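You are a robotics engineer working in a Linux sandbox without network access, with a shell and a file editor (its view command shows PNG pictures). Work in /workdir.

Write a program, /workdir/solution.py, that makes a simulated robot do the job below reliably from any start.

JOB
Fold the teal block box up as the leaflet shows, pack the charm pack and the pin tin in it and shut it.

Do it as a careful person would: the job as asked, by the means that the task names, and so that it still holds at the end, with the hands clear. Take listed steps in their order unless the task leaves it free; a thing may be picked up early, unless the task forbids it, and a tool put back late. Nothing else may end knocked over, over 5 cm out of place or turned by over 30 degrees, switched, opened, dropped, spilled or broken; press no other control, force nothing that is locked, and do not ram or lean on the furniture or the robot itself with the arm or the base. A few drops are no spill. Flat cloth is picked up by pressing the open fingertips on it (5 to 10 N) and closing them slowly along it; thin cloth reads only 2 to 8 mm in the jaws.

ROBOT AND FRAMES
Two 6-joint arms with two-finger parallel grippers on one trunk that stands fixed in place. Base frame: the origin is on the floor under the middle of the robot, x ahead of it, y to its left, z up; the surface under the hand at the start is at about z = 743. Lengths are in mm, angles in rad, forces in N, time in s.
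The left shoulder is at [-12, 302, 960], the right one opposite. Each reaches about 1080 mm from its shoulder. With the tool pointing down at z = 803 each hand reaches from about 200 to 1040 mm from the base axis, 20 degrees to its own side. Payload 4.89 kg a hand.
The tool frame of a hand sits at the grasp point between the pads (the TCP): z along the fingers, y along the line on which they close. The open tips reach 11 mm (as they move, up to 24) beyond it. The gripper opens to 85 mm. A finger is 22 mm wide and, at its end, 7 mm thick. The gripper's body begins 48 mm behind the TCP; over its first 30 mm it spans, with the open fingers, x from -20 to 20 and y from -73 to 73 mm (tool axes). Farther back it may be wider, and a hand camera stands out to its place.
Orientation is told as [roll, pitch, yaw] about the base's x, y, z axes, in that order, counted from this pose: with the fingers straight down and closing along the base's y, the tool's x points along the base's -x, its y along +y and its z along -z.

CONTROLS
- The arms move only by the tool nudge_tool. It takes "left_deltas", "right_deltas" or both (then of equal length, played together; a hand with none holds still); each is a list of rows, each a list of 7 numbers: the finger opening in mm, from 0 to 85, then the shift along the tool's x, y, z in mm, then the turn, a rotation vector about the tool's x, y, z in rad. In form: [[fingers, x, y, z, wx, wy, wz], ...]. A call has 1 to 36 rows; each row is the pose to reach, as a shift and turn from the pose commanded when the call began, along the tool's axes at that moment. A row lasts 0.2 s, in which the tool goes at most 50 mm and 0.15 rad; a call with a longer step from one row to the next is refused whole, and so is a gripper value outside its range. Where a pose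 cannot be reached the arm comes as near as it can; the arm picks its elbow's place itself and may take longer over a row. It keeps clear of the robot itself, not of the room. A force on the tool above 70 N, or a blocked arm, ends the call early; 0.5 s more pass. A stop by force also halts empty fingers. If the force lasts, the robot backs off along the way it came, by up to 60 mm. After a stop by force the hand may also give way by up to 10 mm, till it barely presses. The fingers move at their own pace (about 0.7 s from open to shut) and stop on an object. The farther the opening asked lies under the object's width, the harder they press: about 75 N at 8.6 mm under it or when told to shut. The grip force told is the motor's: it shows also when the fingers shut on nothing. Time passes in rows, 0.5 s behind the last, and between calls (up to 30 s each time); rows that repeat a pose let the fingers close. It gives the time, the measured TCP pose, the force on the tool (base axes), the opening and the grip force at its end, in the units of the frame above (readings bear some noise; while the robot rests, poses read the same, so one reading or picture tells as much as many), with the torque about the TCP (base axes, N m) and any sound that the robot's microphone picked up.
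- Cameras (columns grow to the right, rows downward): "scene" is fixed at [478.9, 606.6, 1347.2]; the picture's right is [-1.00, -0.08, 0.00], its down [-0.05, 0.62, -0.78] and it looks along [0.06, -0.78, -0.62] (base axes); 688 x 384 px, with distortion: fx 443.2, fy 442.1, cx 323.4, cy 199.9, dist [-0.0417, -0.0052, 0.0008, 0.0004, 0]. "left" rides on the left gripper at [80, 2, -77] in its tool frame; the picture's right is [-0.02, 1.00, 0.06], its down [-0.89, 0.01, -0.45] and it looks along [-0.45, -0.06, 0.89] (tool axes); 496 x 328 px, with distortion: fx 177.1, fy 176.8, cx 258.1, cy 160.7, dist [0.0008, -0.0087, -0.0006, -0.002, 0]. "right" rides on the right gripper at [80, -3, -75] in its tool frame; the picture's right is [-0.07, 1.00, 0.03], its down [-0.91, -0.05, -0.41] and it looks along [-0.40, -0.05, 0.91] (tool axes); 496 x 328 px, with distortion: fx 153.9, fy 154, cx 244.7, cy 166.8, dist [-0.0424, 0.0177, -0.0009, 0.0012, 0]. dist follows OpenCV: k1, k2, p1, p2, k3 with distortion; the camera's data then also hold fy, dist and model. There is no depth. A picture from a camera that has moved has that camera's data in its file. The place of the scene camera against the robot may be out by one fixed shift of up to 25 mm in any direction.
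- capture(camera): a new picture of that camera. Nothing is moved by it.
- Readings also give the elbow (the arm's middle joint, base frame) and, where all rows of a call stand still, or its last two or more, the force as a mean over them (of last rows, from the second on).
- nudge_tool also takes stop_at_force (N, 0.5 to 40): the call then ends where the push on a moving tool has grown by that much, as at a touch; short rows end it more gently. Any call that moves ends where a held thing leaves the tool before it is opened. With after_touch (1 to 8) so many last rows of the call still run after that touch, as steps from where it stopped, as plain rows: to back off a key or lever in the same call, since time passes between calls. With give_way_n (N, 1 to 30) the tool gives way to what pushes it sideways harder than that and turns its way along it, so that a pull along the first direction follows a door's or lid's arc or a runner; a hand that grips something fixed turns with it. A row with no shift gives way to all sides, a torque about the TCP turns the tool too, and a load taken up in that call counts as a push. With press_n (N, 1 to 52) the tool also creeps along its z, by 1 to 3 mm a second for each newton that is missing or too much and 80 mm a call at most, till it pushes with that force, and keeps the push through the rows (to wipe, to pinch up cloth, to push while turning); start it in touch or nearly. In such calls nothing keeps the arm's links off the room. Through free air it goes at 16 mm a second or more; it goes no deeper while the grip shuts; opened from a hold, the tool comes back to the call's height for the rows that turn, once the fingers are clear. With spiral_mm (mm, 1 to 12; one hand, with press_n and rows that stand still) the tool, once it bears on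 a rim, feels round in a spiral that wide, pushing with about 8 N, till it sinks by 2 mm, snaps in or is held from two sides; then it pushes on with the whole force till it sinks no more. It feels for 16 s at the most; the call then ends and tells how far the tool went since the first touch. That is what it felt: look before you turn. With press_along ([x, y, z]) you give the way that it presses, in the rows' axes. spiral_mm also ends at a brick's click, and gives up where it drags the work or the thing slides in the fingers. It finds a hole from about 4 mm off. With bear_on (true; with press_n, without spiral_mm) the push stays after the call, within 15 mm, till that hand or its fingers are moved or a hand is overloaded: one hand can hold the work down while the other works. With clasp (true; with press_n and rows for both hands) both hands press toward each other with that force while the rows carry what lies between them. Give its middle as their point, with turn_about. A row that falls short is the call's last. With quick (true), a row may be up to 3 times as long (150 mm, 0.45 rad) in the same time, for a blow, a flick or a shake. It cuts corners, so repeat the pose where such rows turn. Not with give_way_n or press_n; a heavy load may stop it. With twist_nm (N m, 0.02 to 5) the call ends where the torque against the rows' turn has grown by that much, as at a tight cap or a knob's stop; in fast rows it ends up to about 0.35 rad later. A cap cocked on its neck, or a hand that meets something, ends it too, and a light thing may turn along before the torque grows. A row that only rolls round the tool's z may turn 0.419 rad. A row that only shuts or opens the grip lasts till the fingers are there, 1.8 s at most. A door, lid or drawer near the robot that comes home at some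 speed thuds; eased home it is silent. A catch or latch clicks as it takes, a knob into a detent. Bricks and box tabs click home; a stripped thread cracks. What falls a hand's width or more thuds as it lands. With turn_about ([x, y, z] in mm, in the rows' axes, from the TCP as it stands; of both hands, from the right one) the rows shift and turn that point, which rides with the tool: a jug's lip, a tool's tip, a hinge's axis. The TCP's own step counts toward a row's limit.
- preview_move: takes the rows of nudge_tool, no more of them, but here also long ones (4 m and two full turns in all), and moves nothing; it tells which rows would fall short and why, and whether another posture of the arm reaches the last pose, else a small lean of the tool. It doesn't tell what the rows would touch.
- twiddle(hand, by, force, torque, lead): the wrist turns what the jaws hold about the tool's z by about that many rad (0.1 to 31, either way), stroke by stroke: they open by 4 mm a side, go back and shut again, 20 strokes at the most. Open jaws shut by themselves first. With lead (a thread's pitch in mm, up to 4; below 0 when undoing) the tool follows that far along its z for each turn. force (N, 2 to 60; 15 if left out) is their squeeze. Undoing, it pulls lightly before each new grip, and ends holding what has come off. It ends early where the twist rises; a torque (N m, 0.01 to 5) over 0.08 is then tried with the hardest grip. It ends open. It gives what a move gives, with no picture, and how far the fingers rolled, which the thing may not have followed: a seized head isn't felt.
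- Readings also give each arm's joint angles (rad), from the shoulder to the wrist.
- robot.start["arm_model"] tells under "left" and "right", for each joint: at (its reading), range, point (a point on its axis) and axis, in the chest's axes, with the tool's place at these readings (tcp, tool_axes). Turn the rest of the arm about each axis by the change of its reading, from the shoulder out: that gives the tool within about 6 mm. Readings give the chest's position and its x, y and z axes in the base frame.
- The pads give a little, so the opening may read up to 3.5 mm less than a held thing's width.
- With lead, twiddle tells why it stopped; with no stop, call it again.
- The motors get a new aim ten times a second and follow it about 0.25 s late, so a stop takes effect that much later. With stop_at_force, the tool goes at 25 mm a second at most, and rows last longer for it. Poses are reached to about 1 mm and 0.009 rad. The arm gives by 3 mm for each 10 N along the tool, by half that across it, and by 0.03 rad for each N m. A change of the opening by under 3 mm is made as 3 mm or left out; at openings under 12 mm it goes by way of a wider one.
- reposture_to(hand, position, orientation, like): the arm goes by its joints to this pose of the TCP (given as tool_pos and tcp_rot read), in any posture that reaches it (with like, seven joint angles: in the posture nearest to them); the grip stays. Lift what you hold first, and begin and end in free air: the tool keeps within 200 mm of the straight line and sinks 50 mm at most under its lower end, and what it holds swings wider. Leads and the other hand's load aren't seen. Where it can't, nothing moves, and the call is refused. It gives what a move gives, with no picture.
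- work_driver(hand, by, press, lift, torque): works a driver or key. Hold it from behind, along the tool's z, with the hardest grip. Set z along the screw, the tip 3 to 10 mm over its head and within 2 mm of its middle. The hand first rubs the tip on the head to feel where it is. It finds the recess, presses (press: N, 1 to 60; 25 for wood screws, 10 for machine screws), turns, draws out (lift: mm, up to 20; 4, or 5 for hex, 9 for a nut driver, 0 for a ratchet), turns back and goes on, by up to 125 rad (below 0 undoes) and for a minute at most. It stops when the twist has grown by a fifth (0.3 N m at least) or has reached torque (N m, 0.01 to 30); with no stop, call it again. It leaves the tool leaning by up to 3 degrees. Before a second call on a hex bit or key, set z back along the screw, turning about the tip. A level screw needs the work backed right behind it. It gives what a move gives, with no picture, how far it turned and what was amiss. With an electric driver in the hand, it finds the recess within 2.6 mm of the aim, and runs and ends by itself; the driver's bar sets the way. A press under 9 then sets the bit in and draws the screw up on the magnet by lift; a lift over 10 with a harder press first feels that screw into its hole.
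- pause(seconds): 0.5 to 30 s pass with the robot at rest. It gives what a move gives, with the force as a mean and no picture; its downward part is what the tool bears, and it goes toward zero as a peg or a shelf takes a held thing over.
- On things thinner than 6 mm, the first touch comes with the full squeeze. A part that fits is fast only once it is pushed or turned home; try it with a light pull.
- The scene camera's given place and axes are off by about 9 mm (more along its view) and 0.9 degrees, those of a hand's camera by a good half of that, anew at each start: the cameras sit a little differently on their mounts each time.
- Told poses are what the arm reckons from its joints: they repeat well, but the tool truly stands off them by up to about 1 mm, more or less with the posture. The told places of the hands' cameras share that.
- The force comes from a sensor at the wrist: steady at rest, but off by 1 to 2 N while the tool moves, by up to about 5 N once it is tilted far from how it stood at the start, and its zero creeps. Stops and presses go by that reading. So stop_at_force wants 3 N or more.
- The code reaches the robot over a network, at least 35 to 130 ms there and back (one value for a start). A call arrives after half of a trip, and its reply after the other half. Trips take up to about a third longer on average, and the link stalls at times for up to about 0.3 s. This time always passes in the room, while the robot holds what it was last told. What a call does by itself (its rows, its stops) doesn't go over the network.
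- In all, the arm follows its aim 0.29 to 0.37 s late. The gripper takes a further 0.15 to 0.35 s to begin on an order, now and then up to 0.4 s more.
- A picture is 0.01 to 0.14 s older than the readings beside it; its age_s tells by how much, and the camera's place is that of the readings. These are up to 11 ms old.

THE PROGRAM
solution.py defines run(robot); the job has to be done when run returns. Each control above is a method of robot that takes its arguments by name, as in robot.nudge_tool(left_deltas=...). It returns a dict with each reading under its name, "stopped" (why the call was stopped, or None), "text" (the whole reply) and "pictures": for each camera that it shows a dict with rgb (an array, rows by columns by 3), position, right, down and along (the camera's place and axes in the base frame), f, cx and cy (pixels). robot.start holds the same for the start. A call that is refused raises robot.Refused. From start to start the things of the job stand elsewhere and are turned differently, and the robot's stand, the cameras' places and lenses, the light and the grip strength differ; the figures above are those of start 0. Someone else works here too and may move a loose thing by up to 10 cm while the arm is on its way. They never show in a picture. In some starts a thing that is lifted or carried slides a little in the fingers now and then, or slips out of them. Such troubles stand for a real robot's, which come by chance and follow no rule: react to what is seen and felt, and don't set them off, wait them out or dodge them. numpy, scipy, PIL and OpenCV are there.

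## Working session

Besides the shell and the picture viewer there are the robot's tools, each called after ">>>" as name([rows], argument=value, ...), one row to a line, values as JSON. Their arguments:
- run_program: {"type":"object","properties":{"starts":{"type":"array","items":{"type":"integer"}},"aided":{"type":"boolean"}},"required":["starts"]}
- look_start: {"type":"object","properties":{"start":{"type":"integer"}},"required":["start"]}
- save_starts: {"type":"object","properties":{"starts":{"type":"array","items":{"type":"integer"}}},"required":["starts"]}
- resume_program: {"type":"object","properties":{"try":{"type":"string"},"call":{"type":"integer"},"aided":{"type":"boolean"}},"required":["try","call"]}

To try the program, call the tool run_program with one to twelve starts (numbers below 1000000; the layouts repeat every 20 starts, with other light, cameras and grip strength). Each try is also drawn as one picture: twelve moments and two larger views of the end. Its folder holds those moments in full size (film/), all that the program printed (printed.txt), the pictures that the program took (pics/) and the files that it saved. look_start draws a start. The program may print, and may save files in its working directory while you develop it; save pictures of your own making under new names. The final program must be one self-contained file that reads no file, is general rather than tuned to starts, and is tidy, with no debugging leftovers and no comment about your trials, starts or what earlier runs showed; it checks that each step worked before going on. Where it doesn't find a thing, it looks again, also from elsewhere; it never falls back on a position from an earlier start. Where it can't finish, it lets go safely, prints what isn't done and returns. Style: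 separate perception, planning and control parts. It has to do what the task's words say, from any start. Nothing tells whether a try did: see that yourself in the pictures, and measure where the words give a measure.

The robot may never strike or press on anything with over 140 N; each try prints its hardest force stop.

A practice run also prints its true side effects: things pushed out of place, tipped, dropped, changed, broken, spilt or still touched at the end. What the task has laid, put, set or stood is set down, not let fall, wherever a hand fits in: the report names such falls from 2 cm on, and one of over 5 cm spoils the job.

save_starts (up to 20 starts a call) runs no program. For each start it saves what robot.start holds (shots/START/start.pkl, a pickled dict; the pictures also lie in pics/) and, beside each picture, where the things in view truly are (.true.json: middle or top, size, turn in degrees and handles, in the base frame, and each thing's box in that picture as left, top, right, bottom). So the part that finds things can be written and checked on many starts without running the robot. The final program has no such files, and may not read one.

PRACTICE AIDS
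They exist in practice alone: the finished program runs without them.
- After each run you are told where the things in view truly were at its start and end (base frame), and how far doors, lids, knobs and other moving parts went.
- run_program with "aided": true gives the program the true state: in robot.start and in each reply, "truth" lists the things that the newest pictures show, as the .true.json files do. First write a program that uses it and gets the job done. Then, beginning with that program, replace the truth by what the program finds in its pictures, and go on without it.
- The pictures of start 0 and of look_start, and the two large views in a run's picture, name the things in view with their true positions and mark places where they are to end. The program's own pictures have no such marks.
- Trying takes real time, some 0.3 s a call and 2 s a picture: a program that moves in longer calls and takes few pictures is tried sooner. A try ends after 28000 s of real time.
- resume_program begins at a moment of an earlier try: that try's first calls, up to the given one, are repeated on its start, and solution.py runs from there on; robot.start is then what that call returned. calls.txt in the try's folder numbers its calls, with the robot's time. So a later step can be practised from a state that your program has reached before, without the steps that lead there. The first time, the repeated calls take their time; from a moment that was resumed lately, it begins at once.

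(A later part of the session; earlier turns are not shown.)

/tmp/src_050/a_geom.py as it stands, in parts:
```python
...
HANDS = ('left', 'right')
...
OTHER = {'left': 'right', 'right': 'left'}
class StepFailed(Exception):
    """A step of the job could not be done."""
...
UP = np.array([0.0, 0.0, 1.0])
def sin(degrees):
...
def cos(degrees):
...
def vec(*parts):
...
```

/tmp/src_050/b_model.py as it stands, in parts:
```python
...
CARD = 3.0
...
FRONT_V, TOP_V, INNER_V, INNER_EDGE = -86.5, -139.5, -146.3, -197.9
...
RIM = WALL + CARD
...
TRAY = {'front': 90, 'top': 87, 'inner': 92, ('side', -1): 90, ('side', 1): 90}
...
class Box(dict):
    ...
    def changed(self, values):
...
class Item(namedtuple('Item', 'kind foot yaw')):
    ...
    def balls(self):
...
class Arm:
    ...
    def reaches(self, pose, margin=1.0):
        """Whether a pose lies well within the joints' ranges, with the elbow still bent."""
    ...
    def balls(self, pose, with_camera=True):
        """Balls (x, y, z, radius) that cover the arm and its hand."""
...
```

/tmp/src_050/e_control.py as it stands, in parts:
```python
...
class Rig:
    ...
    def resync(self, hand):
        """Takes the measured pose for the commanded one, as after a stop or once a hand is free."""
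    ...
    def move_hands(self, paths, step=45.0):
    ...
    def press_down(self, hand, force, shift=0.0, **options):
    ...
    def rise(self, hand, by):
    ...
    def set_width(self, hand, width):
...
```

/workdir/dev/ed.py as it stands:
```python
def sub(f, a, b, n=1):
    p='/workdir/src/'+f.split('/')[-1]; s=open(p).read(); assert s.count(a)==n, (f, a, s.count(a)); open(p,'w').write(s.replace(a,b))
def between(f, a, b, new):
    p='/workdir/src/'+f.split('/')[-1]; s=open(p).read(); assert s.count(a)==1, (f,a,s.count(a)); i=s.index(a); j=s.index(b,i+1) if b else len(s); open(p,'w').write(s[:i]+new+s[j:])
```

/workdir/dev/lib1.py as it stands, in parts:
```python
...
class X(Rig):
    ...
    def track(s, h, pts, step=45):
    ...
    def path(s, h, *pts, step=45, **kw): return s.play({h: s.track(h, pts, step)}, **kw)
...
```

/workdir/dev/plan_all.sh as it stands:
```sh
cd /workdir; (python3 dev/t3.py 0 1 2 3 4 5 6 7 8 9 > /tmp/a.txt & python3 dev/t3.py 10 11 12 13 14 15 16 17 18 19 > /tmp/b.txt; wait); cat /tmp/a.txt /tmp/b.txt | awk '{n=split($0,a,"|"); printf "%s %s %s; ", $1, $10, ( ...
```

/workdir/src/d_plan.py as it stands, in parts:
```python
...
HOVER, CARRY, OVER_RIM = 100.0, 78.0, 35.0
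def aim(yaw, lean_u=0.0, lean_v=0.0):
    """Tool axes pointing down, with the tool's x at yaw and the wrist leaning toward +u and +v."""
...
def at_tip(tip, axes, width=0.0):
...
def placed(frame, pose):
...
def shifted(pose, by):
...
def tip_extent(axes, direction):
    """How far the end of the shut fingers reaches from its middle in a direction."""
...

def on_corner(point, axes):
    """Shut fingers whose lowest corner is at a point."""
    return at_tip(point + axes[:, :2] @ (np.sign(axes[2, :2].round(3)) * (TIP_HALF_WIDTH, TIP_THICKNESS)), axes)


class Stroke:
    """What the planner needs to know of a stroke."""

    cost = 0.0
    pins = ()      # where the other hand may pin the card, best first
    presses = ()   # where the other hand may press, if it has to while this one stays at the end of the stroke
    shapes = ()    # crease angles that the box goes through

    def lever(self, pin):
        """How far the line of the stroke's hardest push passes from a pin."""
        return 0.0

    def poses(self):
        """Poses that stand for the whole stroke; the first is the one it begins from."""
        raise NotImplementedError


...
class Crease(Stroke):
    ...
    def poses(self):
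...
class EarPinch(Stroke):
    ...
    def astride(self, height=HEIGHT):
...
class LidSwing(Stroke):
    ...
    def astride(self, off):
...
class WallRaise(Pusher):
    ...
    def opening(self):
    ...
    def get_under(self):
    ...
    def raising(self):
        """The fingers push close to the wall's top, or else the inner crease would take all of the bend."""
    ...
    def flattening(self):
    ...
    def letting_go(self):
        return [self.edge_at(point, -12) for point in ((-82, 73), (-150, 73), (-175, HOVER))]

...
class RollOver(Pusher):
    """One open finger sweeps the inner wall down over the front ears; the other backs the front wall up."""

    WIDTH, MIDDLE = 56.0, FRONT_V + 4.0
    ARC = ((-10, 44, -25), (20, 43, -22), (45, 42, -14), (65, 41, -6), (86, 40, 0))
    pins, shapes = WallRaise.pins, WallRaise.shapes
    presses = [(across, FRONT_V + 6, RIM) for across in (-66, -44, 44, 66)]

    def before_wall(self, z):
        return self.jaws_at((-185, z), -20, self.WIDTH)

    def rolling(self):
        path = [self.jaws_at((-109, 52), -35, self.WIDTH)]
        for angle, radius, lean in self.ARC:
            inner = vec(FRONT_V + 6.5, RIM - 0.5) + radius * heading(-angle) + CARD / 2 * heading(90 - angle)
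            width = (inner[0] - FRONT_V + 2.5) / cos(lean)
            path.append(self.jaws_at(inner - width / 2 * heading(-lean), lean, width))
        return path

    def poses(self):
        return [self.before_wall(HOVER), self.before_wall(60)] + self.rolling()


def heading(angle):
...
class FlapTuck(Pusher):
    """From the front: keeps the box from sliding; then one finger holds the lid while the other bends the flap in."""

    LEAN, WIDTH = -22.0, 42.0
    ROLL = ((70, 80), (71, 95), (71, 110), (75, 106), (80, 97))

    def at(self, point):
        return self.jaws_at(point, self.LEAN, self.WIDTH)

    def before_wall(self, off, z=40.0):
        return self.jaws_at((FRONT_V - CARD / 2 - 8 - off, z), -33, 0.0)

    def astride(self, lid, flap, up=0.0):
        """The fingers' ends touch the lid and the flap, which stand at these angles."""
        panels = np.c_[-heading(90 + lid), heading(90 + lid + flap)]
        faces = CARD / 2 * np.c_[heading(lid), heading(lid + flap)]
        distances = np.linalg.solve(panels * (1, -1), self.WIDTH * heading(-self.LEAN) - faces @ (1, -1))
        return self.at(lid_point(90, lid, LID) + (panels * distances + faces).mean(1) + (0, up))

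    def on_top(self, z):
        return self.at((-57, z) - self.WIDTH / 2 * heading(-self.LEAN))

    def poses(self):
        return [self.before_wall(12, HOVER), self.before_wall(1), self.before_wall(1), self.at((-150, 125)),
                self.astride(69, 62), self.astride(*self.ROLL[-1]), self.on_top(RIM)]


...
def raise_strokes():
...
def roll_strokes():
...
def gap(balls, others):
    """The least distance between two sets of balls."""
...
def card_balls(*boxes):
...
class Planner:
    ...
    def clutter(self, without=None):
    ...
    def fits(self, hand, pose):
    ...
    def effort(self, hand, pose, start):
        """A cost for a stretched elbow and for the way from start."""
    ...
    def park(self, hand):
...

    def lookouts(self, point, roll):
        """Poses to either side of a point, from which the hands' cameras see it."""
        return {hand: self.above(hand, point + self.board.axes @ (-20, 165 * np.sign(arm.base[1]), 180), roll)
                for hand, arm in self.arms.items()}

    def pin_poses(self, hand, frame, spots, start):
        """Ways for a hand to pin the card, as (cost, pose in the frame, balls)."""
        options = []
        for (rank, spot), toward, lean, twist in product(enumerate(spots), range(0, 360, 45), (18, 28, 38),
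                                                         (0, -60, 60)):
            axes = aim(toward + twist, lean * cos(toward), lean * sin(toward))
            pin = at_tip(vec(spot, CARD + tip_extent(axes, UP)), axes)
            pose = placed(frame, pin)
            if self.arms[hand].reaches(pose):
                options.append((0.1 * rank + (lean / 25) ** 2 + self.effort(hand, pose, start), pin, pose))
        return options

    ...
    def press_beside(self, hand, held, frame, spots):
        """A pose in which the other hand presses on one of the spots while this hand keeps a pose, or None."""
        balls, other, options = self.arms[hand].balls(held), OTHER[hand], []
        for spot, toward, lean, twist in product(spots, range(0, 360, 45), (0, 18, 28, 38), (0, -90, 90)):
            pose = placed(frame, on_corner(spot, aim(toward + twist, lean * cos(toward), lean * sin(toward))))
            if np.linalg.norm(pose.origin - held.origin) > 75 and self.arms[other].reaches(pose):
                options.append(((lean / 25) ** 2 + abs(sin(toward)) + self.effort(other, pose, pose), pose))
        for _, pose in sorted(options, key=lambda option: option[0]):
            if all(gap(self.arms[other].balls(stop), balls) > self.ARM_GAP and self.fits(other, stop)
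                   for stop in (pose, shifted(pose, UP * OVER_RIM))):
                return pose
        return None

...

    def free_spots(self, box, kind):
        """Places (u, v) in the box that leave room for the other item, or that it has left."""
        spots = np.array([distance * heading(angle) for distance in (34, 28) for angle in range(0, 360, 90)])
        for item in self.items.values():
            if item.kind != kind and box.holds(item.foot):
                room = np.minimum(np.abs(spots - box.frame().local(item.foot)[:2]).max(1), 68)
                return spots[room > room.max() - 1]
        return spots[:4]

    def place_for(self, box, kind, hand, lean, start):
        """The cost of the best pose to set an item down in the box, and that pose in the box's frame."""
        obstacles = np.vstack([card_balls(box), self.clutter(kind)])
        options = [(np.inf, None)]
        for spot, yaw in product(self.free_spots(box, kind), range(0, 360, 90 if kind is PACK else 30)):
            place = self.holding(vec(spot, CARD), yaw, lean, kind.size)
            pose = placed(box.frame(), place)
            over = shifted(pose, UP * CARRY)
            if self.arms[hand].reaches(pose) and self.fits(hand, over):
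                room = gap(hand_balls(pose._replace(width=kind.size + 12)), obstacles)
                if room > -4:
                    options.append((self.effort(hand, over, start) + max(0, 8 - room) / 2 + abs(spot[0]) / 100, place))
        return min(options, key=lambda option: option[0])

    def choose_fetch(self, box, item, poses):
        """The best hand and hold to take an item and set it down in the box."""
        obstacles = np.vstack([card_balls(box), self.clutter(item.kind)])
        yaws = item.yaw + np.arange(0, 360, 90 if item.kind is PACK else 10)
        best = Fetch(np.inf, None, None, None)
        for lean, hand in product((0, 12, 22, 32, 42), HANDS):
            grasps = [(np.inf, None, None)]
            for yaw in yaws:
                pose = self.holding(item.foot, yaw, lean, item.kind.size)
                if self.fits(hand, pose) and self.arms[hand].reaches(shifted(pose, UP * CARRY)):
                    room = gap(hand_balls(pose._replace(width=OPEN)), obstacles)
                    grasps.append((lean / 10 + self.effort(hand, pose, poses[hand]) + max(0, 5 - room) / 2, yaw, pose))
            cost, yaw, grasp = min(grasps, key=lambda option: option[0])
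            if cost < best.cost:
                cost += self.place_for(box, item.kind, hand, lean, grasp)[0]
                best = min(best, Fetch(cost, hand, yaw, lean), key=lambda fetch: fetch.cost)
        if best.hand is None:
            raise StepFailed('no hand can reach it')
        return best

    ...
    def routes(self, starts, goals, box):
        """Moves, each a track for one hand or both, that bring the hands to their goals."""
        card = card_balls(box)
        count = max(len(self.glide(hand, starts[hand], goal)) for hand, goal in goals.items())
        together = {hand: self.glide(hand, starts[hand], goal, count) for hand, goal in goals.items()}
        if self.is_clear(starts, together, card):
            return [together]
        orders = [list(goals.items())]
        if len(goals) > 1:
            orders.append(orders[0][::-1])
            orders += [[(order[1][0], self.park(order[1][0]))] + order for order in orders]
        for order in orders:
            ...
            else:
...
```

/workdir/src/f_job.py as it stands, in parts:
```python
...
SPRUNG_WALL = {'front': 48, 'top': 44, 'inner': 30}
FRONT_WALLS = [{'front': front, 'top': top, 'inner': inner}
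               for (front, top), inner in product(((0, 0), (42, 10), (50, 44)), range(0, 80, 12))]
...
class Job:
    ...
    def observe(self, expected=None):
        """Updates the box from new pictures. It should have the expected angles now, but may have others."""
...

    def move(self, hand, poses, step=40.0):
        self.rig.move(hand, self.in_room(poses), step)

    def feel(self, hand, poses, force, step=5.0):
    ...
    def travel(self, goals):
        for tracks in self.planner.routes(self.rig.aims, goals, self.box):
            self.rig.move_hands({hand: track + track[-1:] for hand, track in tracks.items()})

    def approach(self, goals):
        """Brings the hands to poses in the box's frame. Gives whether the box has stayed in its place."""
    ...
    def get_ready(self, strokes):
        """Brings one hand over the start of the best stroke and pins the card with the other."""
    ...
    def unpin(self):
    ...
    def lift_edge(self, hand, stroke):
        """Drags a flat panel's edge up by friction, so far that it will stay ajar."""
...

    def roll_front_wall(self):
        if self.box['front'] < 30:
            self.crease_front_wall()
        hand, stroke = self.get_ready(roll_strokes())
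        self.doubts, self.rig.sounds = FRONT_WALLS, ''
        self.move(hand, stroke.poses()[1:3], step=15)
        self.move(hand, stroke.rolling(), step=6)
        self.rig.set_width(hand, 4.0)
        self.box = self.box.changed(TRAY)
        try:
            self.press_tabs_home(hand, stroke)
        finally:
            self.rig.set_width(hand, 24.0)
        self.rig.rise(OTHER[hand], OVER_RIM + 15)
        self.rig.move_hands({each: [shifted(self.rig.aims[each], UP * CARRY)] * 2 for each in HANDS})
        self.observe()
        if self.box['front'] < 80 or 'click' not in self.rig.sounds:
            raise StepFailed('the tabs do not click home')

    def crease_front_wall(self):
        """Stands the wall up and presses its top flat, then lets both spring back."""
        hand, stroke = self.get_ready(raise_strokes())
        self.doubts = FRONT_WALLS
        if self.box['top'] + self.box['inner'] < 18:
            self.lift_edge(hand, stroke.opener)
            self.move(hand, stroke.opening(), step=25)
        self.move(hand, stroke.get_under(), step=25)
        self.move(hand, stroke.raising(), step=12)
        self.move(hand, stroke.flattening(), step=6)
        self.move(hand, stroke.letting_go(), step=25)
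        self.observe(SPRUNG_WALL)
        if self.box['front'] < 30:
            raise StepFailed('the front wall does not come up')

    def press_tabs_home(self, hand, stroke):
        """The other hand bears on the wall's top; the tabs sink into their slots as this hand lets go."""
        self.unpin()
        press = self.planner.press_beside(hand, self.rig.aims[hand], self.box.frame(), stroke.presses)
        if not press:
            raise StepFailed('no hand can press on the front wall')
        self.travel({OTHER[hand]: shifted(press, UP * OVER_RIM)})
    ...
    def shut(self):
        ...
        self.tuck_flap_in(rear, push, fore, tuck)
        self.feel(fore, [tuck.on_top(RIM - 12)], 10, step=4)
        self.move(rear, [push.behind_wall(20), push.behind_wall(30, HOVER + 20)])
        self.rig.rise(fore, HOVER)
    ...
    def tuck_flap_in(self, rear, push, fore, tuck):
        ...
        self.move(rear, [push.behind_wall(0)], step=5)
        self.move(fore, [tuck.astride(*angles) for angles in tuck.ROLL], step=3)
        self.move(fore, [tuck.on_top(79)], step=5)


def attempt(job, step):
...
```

View /workdir/dev/m1.png

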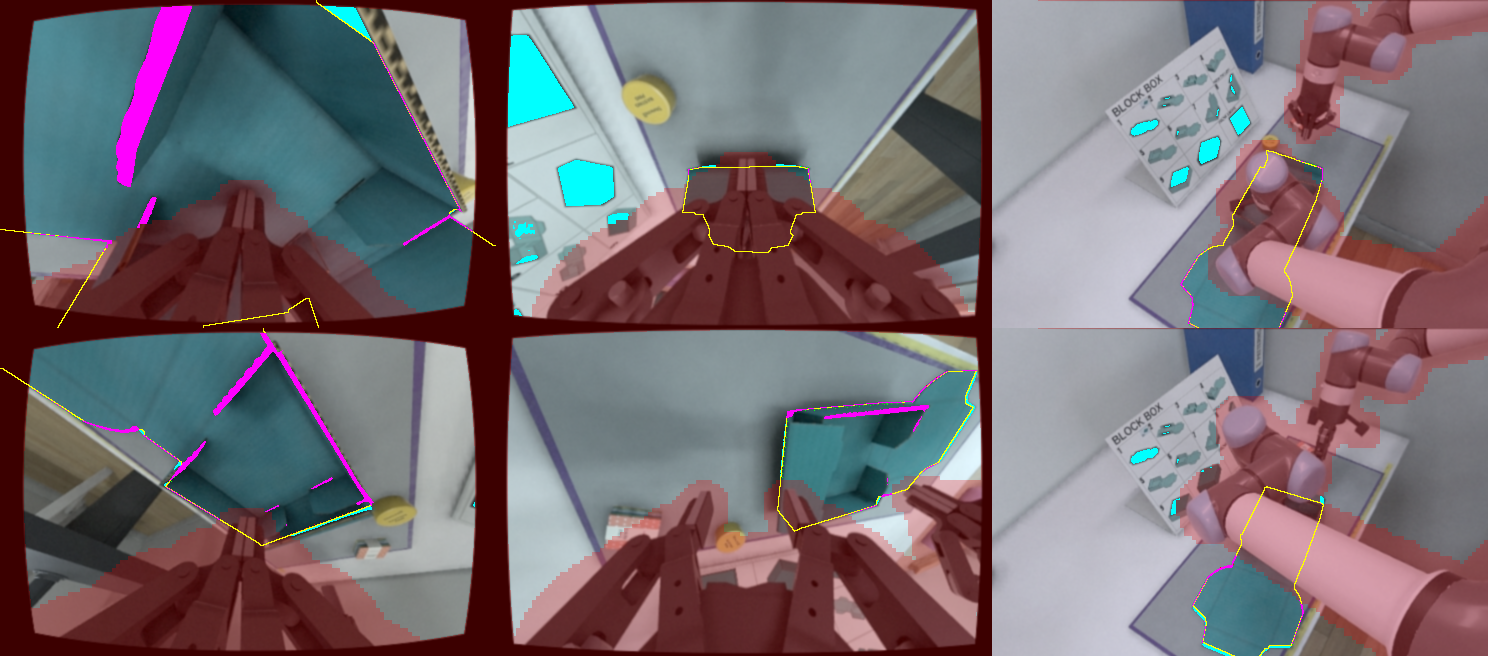

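```bash
cd /workdir && cat > /tmp/e.py <<'E'
import sys; sys.path.insert(0,'dev')
from ed import *
between('d_plan.py','def on_corner(point, axes):','class Stroke:','''def standing_on(point, axes):
    """Shut fingers whose end is over a point, with its lowest corner at that height."""
    return at_tip(point + UP * tip_extent(axes, UP), axes)


''')
sub('d_plan.py','''            axes = aim(toward + twist, lean * cos(toward), lean * sin(toward))
            pin = at_tip(vec(spot, CARD + tip_extent(axes, UP)), axes)
''','''            pin = standing_on(vec(spot, CARD), aim(toward + twist, *lean * heading(toward)))
''')
between('d_plan.py','        for spot, toward, lean, twist in product(spots','        for _, pose in sorted(options','''        for spot, toward, lean in product(spots, range(0, 181, 30), (8, 18, 28, 36)):
            pose = placed(frame, standing_on(spot, aim(toward, *lean * heading(toward))))
            if np.linalg.norm(pose.origin - held.origin) > 75 and self.arms[other].reaches(pose):
                options.append(((lean / 25) ** 2 * (1 + sin(toward)) + self.effort(other, pose, pose), pose))
''')
sub('d_plan.py','[(across, FRONT_V + 6, RIM) for across in (-66, -44, 44, 66)]','[(across, FRONT_V + 6.5, RIM) for across in (-40, 40, -60, 60)]')
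sub('d_plan.py','''        card = card_balls(box)
        count = max(len(self.glide''','''        if gap(*(self.arms[hand].balls(goals.get(hand, starts[hand])) for hand in HANDS)) < 0:
            raise StepFailed('the arms would be in the way of each other')
        card = card_balls(box)
        count = max(len(self.glide''')
sub('d_plan.py','''    def lookouts(self, point, roll):
''','''    def fits_alone(self, hand, poses):
        """Whether an arm can take these poses while the other one is parked."""
        return all(self.fits(hand, pose) and gap(self.arms[hand].balls(pose), self.parked[OTHER[hand]]) > 2 * self.ARM_GAP
                   for pose in poses)

    def lookouts(self, point, roll):
''') if 0 else None
sub('d_plan.py','''    def free_spots(self, box, kind):
''','''    def can_lift(self, hand, pose, other_arm):
        """Whether a hand can take a pose, and rise from it to the height at which it carries."""
        return all(self.fits(hand, stop) and gap(self.arms[hand].balls(stop), other_arm) > 2 * self.ARM_GAP
                   for stop in (pose, shifted(pose, UP * CARRY)))

    def parked_arm(self, hand):
        return self.arms[hand].balls(self.park(hand))

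    def free_spots(self, box, kind):
''')
sub('d_plan.py','''        obstacles = np.vstack([card_balls(box), self.clutter(kind)])
''','''        obstacles, other_arm = np.vstack([card_balls(box), self.clutter(kind)]), self.parked_arm(OTHER[hand])
''')
sub('d_plan.py','''            over = shifted(pose, UP * CARRY)
            if self.arms[hand].reaches(pose) and self.fits(hand, over):
''','''            if self.can_lift(hand, pose, other_arm):
''')
sub('d_plan.py','self.effort(hand, over, start) + max(0, 8 - room)','self.effort(hand, pose, start) + max(0, 8 - room)')
sub('d_plan.py','''            grasps = [(np.inf, None, None)]
''','''            grasps, other_arm = [(np.inf, None, None)], self.parked_arm(OTHER[hand])
''')
sub('d_plan.py','if self.fits(hand, pose) and self.arms[hand].reaches(shifted(pose, UP * CARRY)):','if lean / 10 < best.cost and self.can_lift(hand, pose, other_arm):')
sub('f_job.py','''            self.rig.move_hands({hand: track + track[-1:] for hand, track in tracks.items()})
''','''            self.rig.move_hands({hand: track + track[-1:] for hand, track in tracks.items()})
            self.rig.check_arrival(tracks)
''')
sub('e_control.py','''    def move(self, hand, poses, step=40.0):
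''','''    def check_arrival(self, hands):
        if any(np.linalg.norm(self.pose(hand).origin - self.aims[hand].origin) > 12 for hand in hands):
            for hand in hands:
                self.resync(hand)
            raise StepFailed('an arm does not get where it should')

    def move(self, hand, poses, step=40.0):
''')
between('f_job.py','    def roll_front_wall(self):','    def press_tabs_home','''    def roll_front_wall(self):
        if self.box['front'] < 30:
            self.crease_front_wall()
        hand, stroke = self.get_ready(roll_strokes())
        if self.box['front'] < 30:
            raise StepFailed('the front wall does not come up')
        self.rig.sounds = ''
        self.move(hand, stroke.poses()[1:3], step=15)
        self.move(hand, stroke.rolling(), step=6)
        self.rig.set_width(hand, 4.0)
        self.box = self.box.changed(TRAY)
        try:
            self.press_tabs_home(hand, stroke)
        finally:
            self.rig.set_width(hand, 24.0)
        self.rig.rise(OTHER[hand], OVER_RIM + 15)
        self.rig.set_width(hand, stroke.WIDTH)
        self.rig.move_hands({each: [shifted(self.rig.aims[each], UP * CARRY)] * 2 for each in HANDS}, step=25)
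        if 'click' not in self.rig.sounds:
            self.box = self.box.changed({**SPRUNG_WALL, 'inner': 66})
            raise StepFailed('the tabs do not click home')
        self.doubts = ()
        self.observe()

    def crease_front_wall(self):
        """Stands the wall up and presses its top flat, then lets both spring back."""
        hand, stroke = self.get_ready(raise_strokes())
        self.doubts = FRONT_WALLS
        if self.box['top'] + self.box['inner'] < 18:
            self.lift_edge(hand, stroke.opener)
            self.move(hand, stroke.opening(), step=25)
        self.move(hand, stroke.get_under(), step=25)
        self.move(hand, stroke.raising(), step=12)
        self.move(hand, stroke.flattening(), step=6)
        self.rig.press_down(hand, 34)
        self.rig.rise(hand, 30)
        self.move(hand, stroke.letting_go(), step=25)
        self.box = self.box.changed(SPRUNG_WALL)
        self.unpin()

''')
sub('d_plan.py',"((-82, 73), (-150, 73), (-175, HOVER))","((-150, 73), (-175, HOVER))")
E
python3 /tmp/e.py; dev/lg.sh 053_start16 7 7 | sed -n '12,34p'; for s in 201 205; do dev/lg.sh 053_start$s 14 14 | sed -n '12,19p'; done;  dev/lg.sh 053_start16 14 14 | sed -n '39,46p'
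```

```text
 135 r2 [-12 -204 3] F [0 -6 1]
 136 r1 [-12 -203 3] F [1 -12 1]
 137 r1 [-12 -203 3] lag5.2 F [2 -14 1]
 138 r2 [-12 -189 38] lag5.2 F [-3 -10 4] wt=18 iw=24
 139 r5 [-11 -215 47] wt=4 iw=21
 140 r13 [-11 -219 6]
 141 r16 [-10 -84 66] F [-1 -2 4] fw=87 wt=14 iw=54
 142 r6 [-10 -83 62] lag12.1 F [-4 -1 21] wt=25 iw=71
 143 r7 [-11 -186 99] fw=44 wt=9 iw=37
 match 0.67 cpu 0.5
 OBS 146 err [-0.3 0.1 -0.6] 0.5 wt 38/9 iw 60/37 ls 84/89 lbe 91/97
 147 l4 [-1 16 97] lag21.9
 148 l17 [0 15 106] r17 [-19 -186 104] w56.6/56 g0
 match 0.82 cpu 0.2
 OBS 151 err [-0.8 1.1 -0.6] 0.3 wt 14/9 iw 56/37 lbe 91/97 rbe 103/97
 152 l5 [0 15 9]
 153 l4 [0 14 4] lag5.3 F [-6 9 40]
 154 l4 [0 14 4] F [-3 2 43]
 155 r8 [-20 -111 56] F [0 -2 2] w56.6/56 g0 fw=80 wt=14 iw=51
 156 r18 [-20 -81 20] w16.0/13 g22 fw=91 wt=39 iw=129 lfe=90 the held thing left the tool
 157 r1 [-19 -82 20] F [-1 0 2] w14.4/13 g11 wt=45 iw=126
 158 r1 [-19 -85 20] F [-2 -4 2] w9.4/4 g41 wt=56 iw=124
 159 l4 [-2 16 99] lag20.4 wt=57
 358 r4 [0 -72 124] F [2 1 1] w42.0/42 g0
 359 r4 [0 -72 102] F [2 1 1] w42.0/42 g0 l=69 lf=56
 360 l8 [0 108 43]
 361 l3 [0 98 44] F [0 2 1] lf=58
 362 r17 [0 -57 72] F [3 3 2] w42.4/42 g1 l=79 lf=97
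 363 r4 [0 -77 71] F [2 2 1] w42.4/42 g0 bw=87 l=83 lf=92 lbe=92
 364 r9 [0 -77 42] lag5.3 F [2 2 3] w42.4/42 g1 l=94 lf=85 lbe=90 FELT
 365 l3 [0 129 119]
 331 r4 [1 -71 123] w42.5/42 g0
 332 r4 [0 -71 102] w42.5/42 g0 l=69 lf=58
 333 l8 [0 109 43]
 334 l3 [0 99 44]
 335 r17 [0 -57 70] F [0 1 2] w42.5/42 g1 bw=88 l=81 lf=94
 336 r4 [0 -76 72] w42.5/42 g1 l=83 lf=92 lbe=90
 337 r9 [0 -76 42] lag5.3 F [-1 2 3] w42.5/42 g1 l=94 lf=85 FELT
 338 l3 [0 130 118]
 372 r4 [0 -74 129] F [-2 -1 0] w42.5/42 g0
 373 r4 [0 -74 107] F [-2 -1 1] w42.5/42 g0
 374 l7 [0 110 44]
 375 l2 [0 100 44]
 376 r17 [0 -59 75] F [-2 -1 0] w42.1/42 g1 l=84
 377 r4 [0 -78 76] F [-2 0 -1] w41.7/42 g0
 378 r9 [0 -79 46] F [-4 0 9] w42.1/42 g3 l=95 lf=85
 379 l3 [0 130 119]
```

```bash
cd /workdir && cat > /tmp/e.py <<'E'
import sys; sys.path.insert(0,'dev')
from ed import *
sub('d_plan.py','''    ROLL = ((70, 80), (71, 95), (71, 110), (75, 106), (80, 97))
''','')
sub('d_plan.py','''    def on_top(self, z):
''','''    def bending(self, flap):
        return [self.astride(70.5, angle) for angle in (85, 100, flap)]

    def lowering(self, flap):
        return [self.astride(75.5, flap - 3), self.astride(81, 98)]

    def on_top(self, z):
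''')
sub('d_plan.py','self.astride(*self.ROLL[-1])','self.lowering(116)[-1]')
sub('f_job.py','''        self.move(fore, [tuck.astride(*angles) for angles in tuck.ROLL], step=3)
        self.move(fore, [tuck.on_top(79)], step=5)
''','''        for flap in (116, 128, 138):
            self.move(fore, tuck.bending(flap), step=3)
            if not self.feel(fore, tuck.lowering(flap), 8, step=3):
                return
        raise StepFailed('the flap does not go in behind the front wall')
''')
sub('f_job.py','''        self.feel(fore, [tuck.on_top(RIM - 12)], 10, step=4)
''','''        self.move(fore, [tuck.on_top(79)], step=5)
        self.feel(fore, [tuck.on_top(RIM - 12)], 10, step=4)
''')
E
python3 /tmp/e.py; bash dev/plan_all.sh | grep -c FAIL; cat /tmp/a.txt /tmp/b.txt | sed -E 's/^([0-9]+) .* (\{.*\}).*\| (pin|cha) (. [^ ]+ [^ ]+).*\| (pin|cha) (. [^ ]+ [^ ]+).* ([^ ]+)$/\1 \2 \4 \6 \7/'
```

```text
1
0 {-20 0 180 p[60.] [ 0.5 -0. ] n16 g[26. 13. 26.  9.]} r lean0 c1.1 r lean0 c0.9 0.9s
1 {-20 0 180 p[60.] [0.5 0.3] n14 g[27. 11. 26. 18.]} r lean0 c1.0 r lean0 c0.8 0.9s
2 {-20 0 180 p[60.] [ 0.5 -0. ] n16 g[26. 13. 26.  9.]} r lean0 c0.9 r lean0 c0.9 1.0s
3 {-20 0 180 p[60.] [0.5 0. ] n16 g[26. 13. 26.  9.]} l lean32 c5.5 r lean12 c3.8 1.2s
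4 {-48 0 180 p[60.] [0.3 0.2] n26 g[25. 27. 27.  8.]} r lean0 c0.9 r lean0 c0.8 0.9s
5 {-35 0 180 p[60.] [0.3 0.5] n5 g[22. 14. 21. 18.]} r lean0 c0.9 r lean0 c0.9 0.9s
6 {-20 0 180 p[60.] [ 0.5 -0. ] n16 g[26. 13. 26.  9.]} r lean32 c5.3 l lean22 c4.4 1.2s
7 {-20 -20 180 p[60.] [ 0.1 -0. ] n15 g[17. 46. 18.  7.]} r lean32 c5.7 r lean0 c2.1 1.1s
8 {-35 -10 0 p[60.] [ 0.6 -0. ] n11 g[26. 13. 27. 18.]} r lean12 c3.0 r lean12 c2.5 1.2s
9 {-20 0 180 p[60.] [ 0.5 -0. ] n17 g[26. 13. 26.  9.]} r lean12 c2.1 r lean0 c1.0 1.1s
10 16 24 R*0/6 L*0/33(35) L*0/40 L0/9 R*0/16 L*1/16 R*2/6 R2/3 {-20 -10 180 p[60.] [0.3 0.2] n11 g[16. 22. 18.  1.]} L*0/21 L*0/19 R*0/20 L*3/13 L*0/13 | pin r lean0 c2.3 [-34.   0.] FAIL(no hand ) | l 0 0 -15 1.5s 1.1s
11 {-20 0 180 p[60.] [ 0.5 -0. ] n16 g[23. 13. 24.  9.]} r lean0 c0.9 r lean0 c1.1 1.4s
12 {-20 0 180 p[60.] [ 0.5 -0. ] n16 g[26. 13. 26.  9.]} r lean0 c0.9 r lean0 c1.0 1.3s
13 15 24 R*0/7 L*0/33(35) L*0/34 L0/9 R*0/16 L*2/17 R*0/15 R1/4 {-20 0 180 p[60.] [0.5 0.3] n14 g[27. 11. 26. 18.]} L*0/12 L*0/25 R*0/20 L*3/13 L*0/13 FAIL(no hand ) | l 0 0 -15 1.3s 0.4s
14 {-20 0 180 p[60.] [ 0.5 -0. ] n16 g[26. 13. 26.  9.]} r lean0 c0.8 r lean0 c0.9 1.1s
15 {-20 0 180 p[60.] [0.5 0. ] n16 g[24. 13. 25.  9.]} r lean0 c0.9 r lean0 c0.9 1.3s
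16 {-20 -20 180 p[60.] [0.1 0. ] n15 g[17. 46. 18.  7.]} r lean0 c1.9 r lean12 c3.1 1.0s
17 {-48 0 180 p[60.] [0.3 0.2] n25 g[25. 27. 27.  8.]} r lean0 c1.1 r lean0 c1.0 1.0s
18 {-20 0 180 p[60.] [ 0.5 -0. ] n17 g[26. 13. 26.  9.]} r lean0 c1.0 r lean0 c1.2 1.2s
19 {-35 0 180 p[60.] [0.3 0.5] n15 g[22. 14. 21. 18.]} r lean0 c1.0 r lean0 c0.8 0.9s
```

```bash
cd /workdir && wc -l src/*.py && grep -n "park\|can_lift\|choose_fetch\|place_for\|class Fetch" src/*.py dev/t3.py
```

```text
   78 src/a_geom.py
  235 src/b_model.py
  299 src/c_percept.py
  653 src/d_plan.py
  134 src/e_control.py
  422 src/f_job.py
 1821 total
src/d_plan.py:420:    def park(self, hand):
src/d_plan.py:523:    def can_lift(self, hand, pose, other_arm):
src/d_plan.py:528:    def parked_arm(self, hand):
src/d_plan.py:529:        return self.arms[hand].balls(self.park(hand))
src/d_plan.py:540:    def place_for(self, box, kind, hand, lean, start):
src/d_plan.py:542:        obstacles, other_arm = np.vstack([card_balls(box), self.clutter(kind)]), self.parked_arm(OTHER[hand])
src/d_plan.py:547:            if self.can_lift(hand, pose, other_arm):
src/d_plan.py:553:    def choose_fetch(self, box, item, poses):
src/d_plan.py:559:            grasps, other_arm = [(np.inf, None, None)], self.parked_arm(OTHER[hand])
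src/d_plan.py:562:                if lean / 10 < best.cost and self.can_lift(hand, pose, other_arm):
src/d_plan.py:567:                cost += self.place_for(box, item.kind, hand, lean, grasp)[0]
src/d_plan.py:615:        home = unit((self.park(hand).origin - middle) * (1, 1, 0) + 1e-6)
src/d_plan.py:640:            orders += [[(order[1][0], self.park(order[1][0]))] + order for order in orders]
src/f_job.py:70:        self.travel({hand: hover, OTHER[hand]: self.planner.park(OTHER[hand])})
src/f_job.py:312:        kind = max(items, key=lambda item: self.planner.choose_fetch(self.box, item, self.rig.aims).cost).kind
src/f_job.py:322:            _, hand, yaw, lean = self.planner.choose_fetch(self.box, item, self.rig.aims)
src/f_job.py:324:            self.travel({hand: shifted(grasp, UP * CARRY)._replace(width=OPEN), OTHER[hand]: self.planner.park(OTHER[hand])})
src/f_job.py:344:            place = self.planner.place_for(self.box, kind, hand, lean, self.rig.aims[hand])[1]
dev/t3.py:33:    poses={h:P.park(h) for h in HANDS}; t0=time.time()
dev/t3.py:35:        for k in sorted((PACK,TIN),key=lambda k:-P.choose_fetch(box,P.items[k],poses).cost):
dev/t3.py:36:            f=P.choose_fetch(box,P.items[k],poses); g=P.holding(P.items[k].foot,f.yaw,f.lean,k.size); travel({f.hand:shifted(g,UP*CARRY),OTHER[f.hand]:P.park(OTHER[f.hand])}); pl=placed(box.frame(),P.place_for(box,k,f.hand,f.lean,g)[1]); travel({f.hand:shifted(pl,UP*CARRY)}); tp=tip_of(pl); P.items[k]=Item(k,vec(tp[:2]-6*pl.axes[:2,2],box['z']+3),box['yaw'])
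```

```bash
cd /workdir && cat dev/t3.py && cat dev/plan_all.sh
```

```text
exec(open('/workdir/dev/env.py').read())
for s in [int(a) for a in sys.argv[1:]] or range(20):
    d,arms,box,P=setup(s); T,o,B=layout(s)
    for k in (PACK,TIN): P.items[k]=Item(k,vec(T[k.name]['centre'][:2],box['z']),T[k.name]['yaw'] or 0)
    poses={h:read_pose(d,h) for h in HANDS}; pinning=None; out=[]; rows=0; tmax=0
    def travel(goals):
        mv=P.routes(poses,goals,box); poses.update(goals); return sum(len(list(m.values())[0]) for m in mv)
    try:
        for roll in (-1.5,1.5): out.append('%d'%travel(P.lookouts(box.frame()((0,70,0)),roll)))
    except StepFailed as e: out.append('FAIL(%s)'%str(e)[:8])
    ops=[(lambda su=su:crease_strokes(('side',su),53.7,170,(0,-22,22,-42,42,-65,65)),{('side',su):88,('ear',su,1):-39,('ear',su,-1):-39}) for su in(-1,1)]
    ops+=[(lambda su=su,sv=sv:ear_strokes(('ear',su,sv),box),{('ear',su,sv):90}) for sv in(1,-1) for su in(-1,1)]
    ops+=[(raise_strokes,SPRUNG_WALL),(roll_strokes,{'front':90,'top':88,'inner':92,('side',1):89,('side',-1):89})]
    ops+=[(lambda:crease_strokes('flap',44,70,(0,-35,35)),{'flap':35}),(swing_strokes,{})]
    ops+=[(lambda su=su:crease_strokes(('wing',su),45,185,(255,215)),{('wing',su):92}) for su in(-1,1)]+[(lambda:crease_strokes('flap',44,100,(0,-35,35)),{'flap':55})]
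    for strokes,after in ops:
        t0=time.time()
        try:
            pl=P.choose(box,strokes(),poses,pinning); fr=box.frame(); goals={pl.hand:placed(fr,pl.stroke.poses()[0])}
            if pl.pin is not None:
                if pinning: poses[pinning]=shifted(poses[pinning],UP*HOVER)
                goals[OTHER[pl.hand]]=shifted(placed(fr,pl.pin),UP*HOVER)
            n=travel(goals); rows+=n
            if pl.pin is not None: pinning=OTHER[pl.hand]; poses[pinning]=placed(fr,pl.pin)
            out.append('%s%s%.0f/%d'%(pl.hand[0].upper(),'*' if pl.pin is not None else '',pl.stroke.cost,n)+('(%d)'%pl.stroke.lever(fr.local(tip_of(poses[pinning]))) if pl.stroke.lever(fr.local(tip_of(poses[pinning])))>20 else ''))
            if pl.stroke.presses:
                w=poses[pl.hand]=placed(fr,pl.stroke.poses()[-1])._replace(width=4); poses[pinning]=shifted(poses[pinning],UP*HOVER); box=box.changed(TRAY)
                p=P.press_beside(pl.hand,w,fr,pl.stroke.presses); n=travel({pinning:shifted(p,UP*OVER_RIM)}); poses[pinning]=shifted(p,UP*113); poses[pl.hand]=shifted(w,UP*78)._replace(width=24)
                gs=[gap(arms[pinning].balls(shifted(p,UP*a)),arms[pl.hand].balls(shifted(w,UP*b)._replace(width=24))) for a,b in ((0,0),(44,0),(44,42),(44,84))]; pinning=None
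                out.append('{%d %d %d p%s %s n%d g%s}'%(pl.stroke.across,pl.stroke.tilt,pl.stroke.flip,fr.local(tip_of(p))[:1].round(),(-p.axes[:,2]@fr.axes).round(1)[:2],n,np.round(gs)))
        except StepFailed as e: out.append('FAIL(%s)'%str(e)[:8])
        box=box.changed(after); tmax=max(tmax,time.time()-t0)
    poses={h:P.park(h) for h in HANDS}; t0=time.time()
    try:
        for k in sorted((PACK,TIN),key=lambda k:-P.choose_fetch(box,P.items[k],poses).cost):
            f=P.choose_fetch(box,P.items[k],poses); g=P.holding(P.items[k].foot,f.yaw,f.lean,k.size); travel({f.hand:shifted(g,UP*CARRY),OTHER[f.hand]:P.park(OTHER[f.hand])}); pl=placed(box.frame(),P.place_for(box,k,f.hand,f.lean,g)[1]); travel({f.hand:shifted(pl,UP*CARRY)}); tp=tip_of(pl); P.items[k]=Item(k,vec(tp[:2]-6*pl.axes[:2,2],box['z']+3),box['yaw'])
            out.append('| %s %s lean%.0f c%.1f %s'%(k.name[:3],f.hand[0],f.lean,f.cost,box.frame().local(tp)[:2].round()))
    except StepFailed as e: out.append('FAIL(%s)'%str(e)[:8])
    try:
        h,b,f=P.choose_pushers(box); travel({h:placed(box.frame(),b.poses()[0]),OTHER[h]:placed(box.frame(),f.poses()[0])}); out.append('| %s %d %d %d'%(h[0],b.across,b.tilt,f.tilt))
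    except StepFailed as e: out.append('FAIL(%s)'%str(e)[:8])
    print(s,' '.join(out),'%.1fs %.1fs'%(tmax,time.time()-t0))
cd /workdir; (python3 dev/t3.py 0 1 2 3 4 5 6 7 8 9 > /tmp/a.txt & python3 dev/t3.py 10 11 12 13 14 15 16 17 18 19 > /tmp/b.txt; wait); cat /tmp/a.txt /tmp/b.txt | awk '{n=split($0,a,"|"); printf "%s %s %s; ", $1, $10, (($0 ~ /FAIL/)?$0:a[n])}'; echo
```

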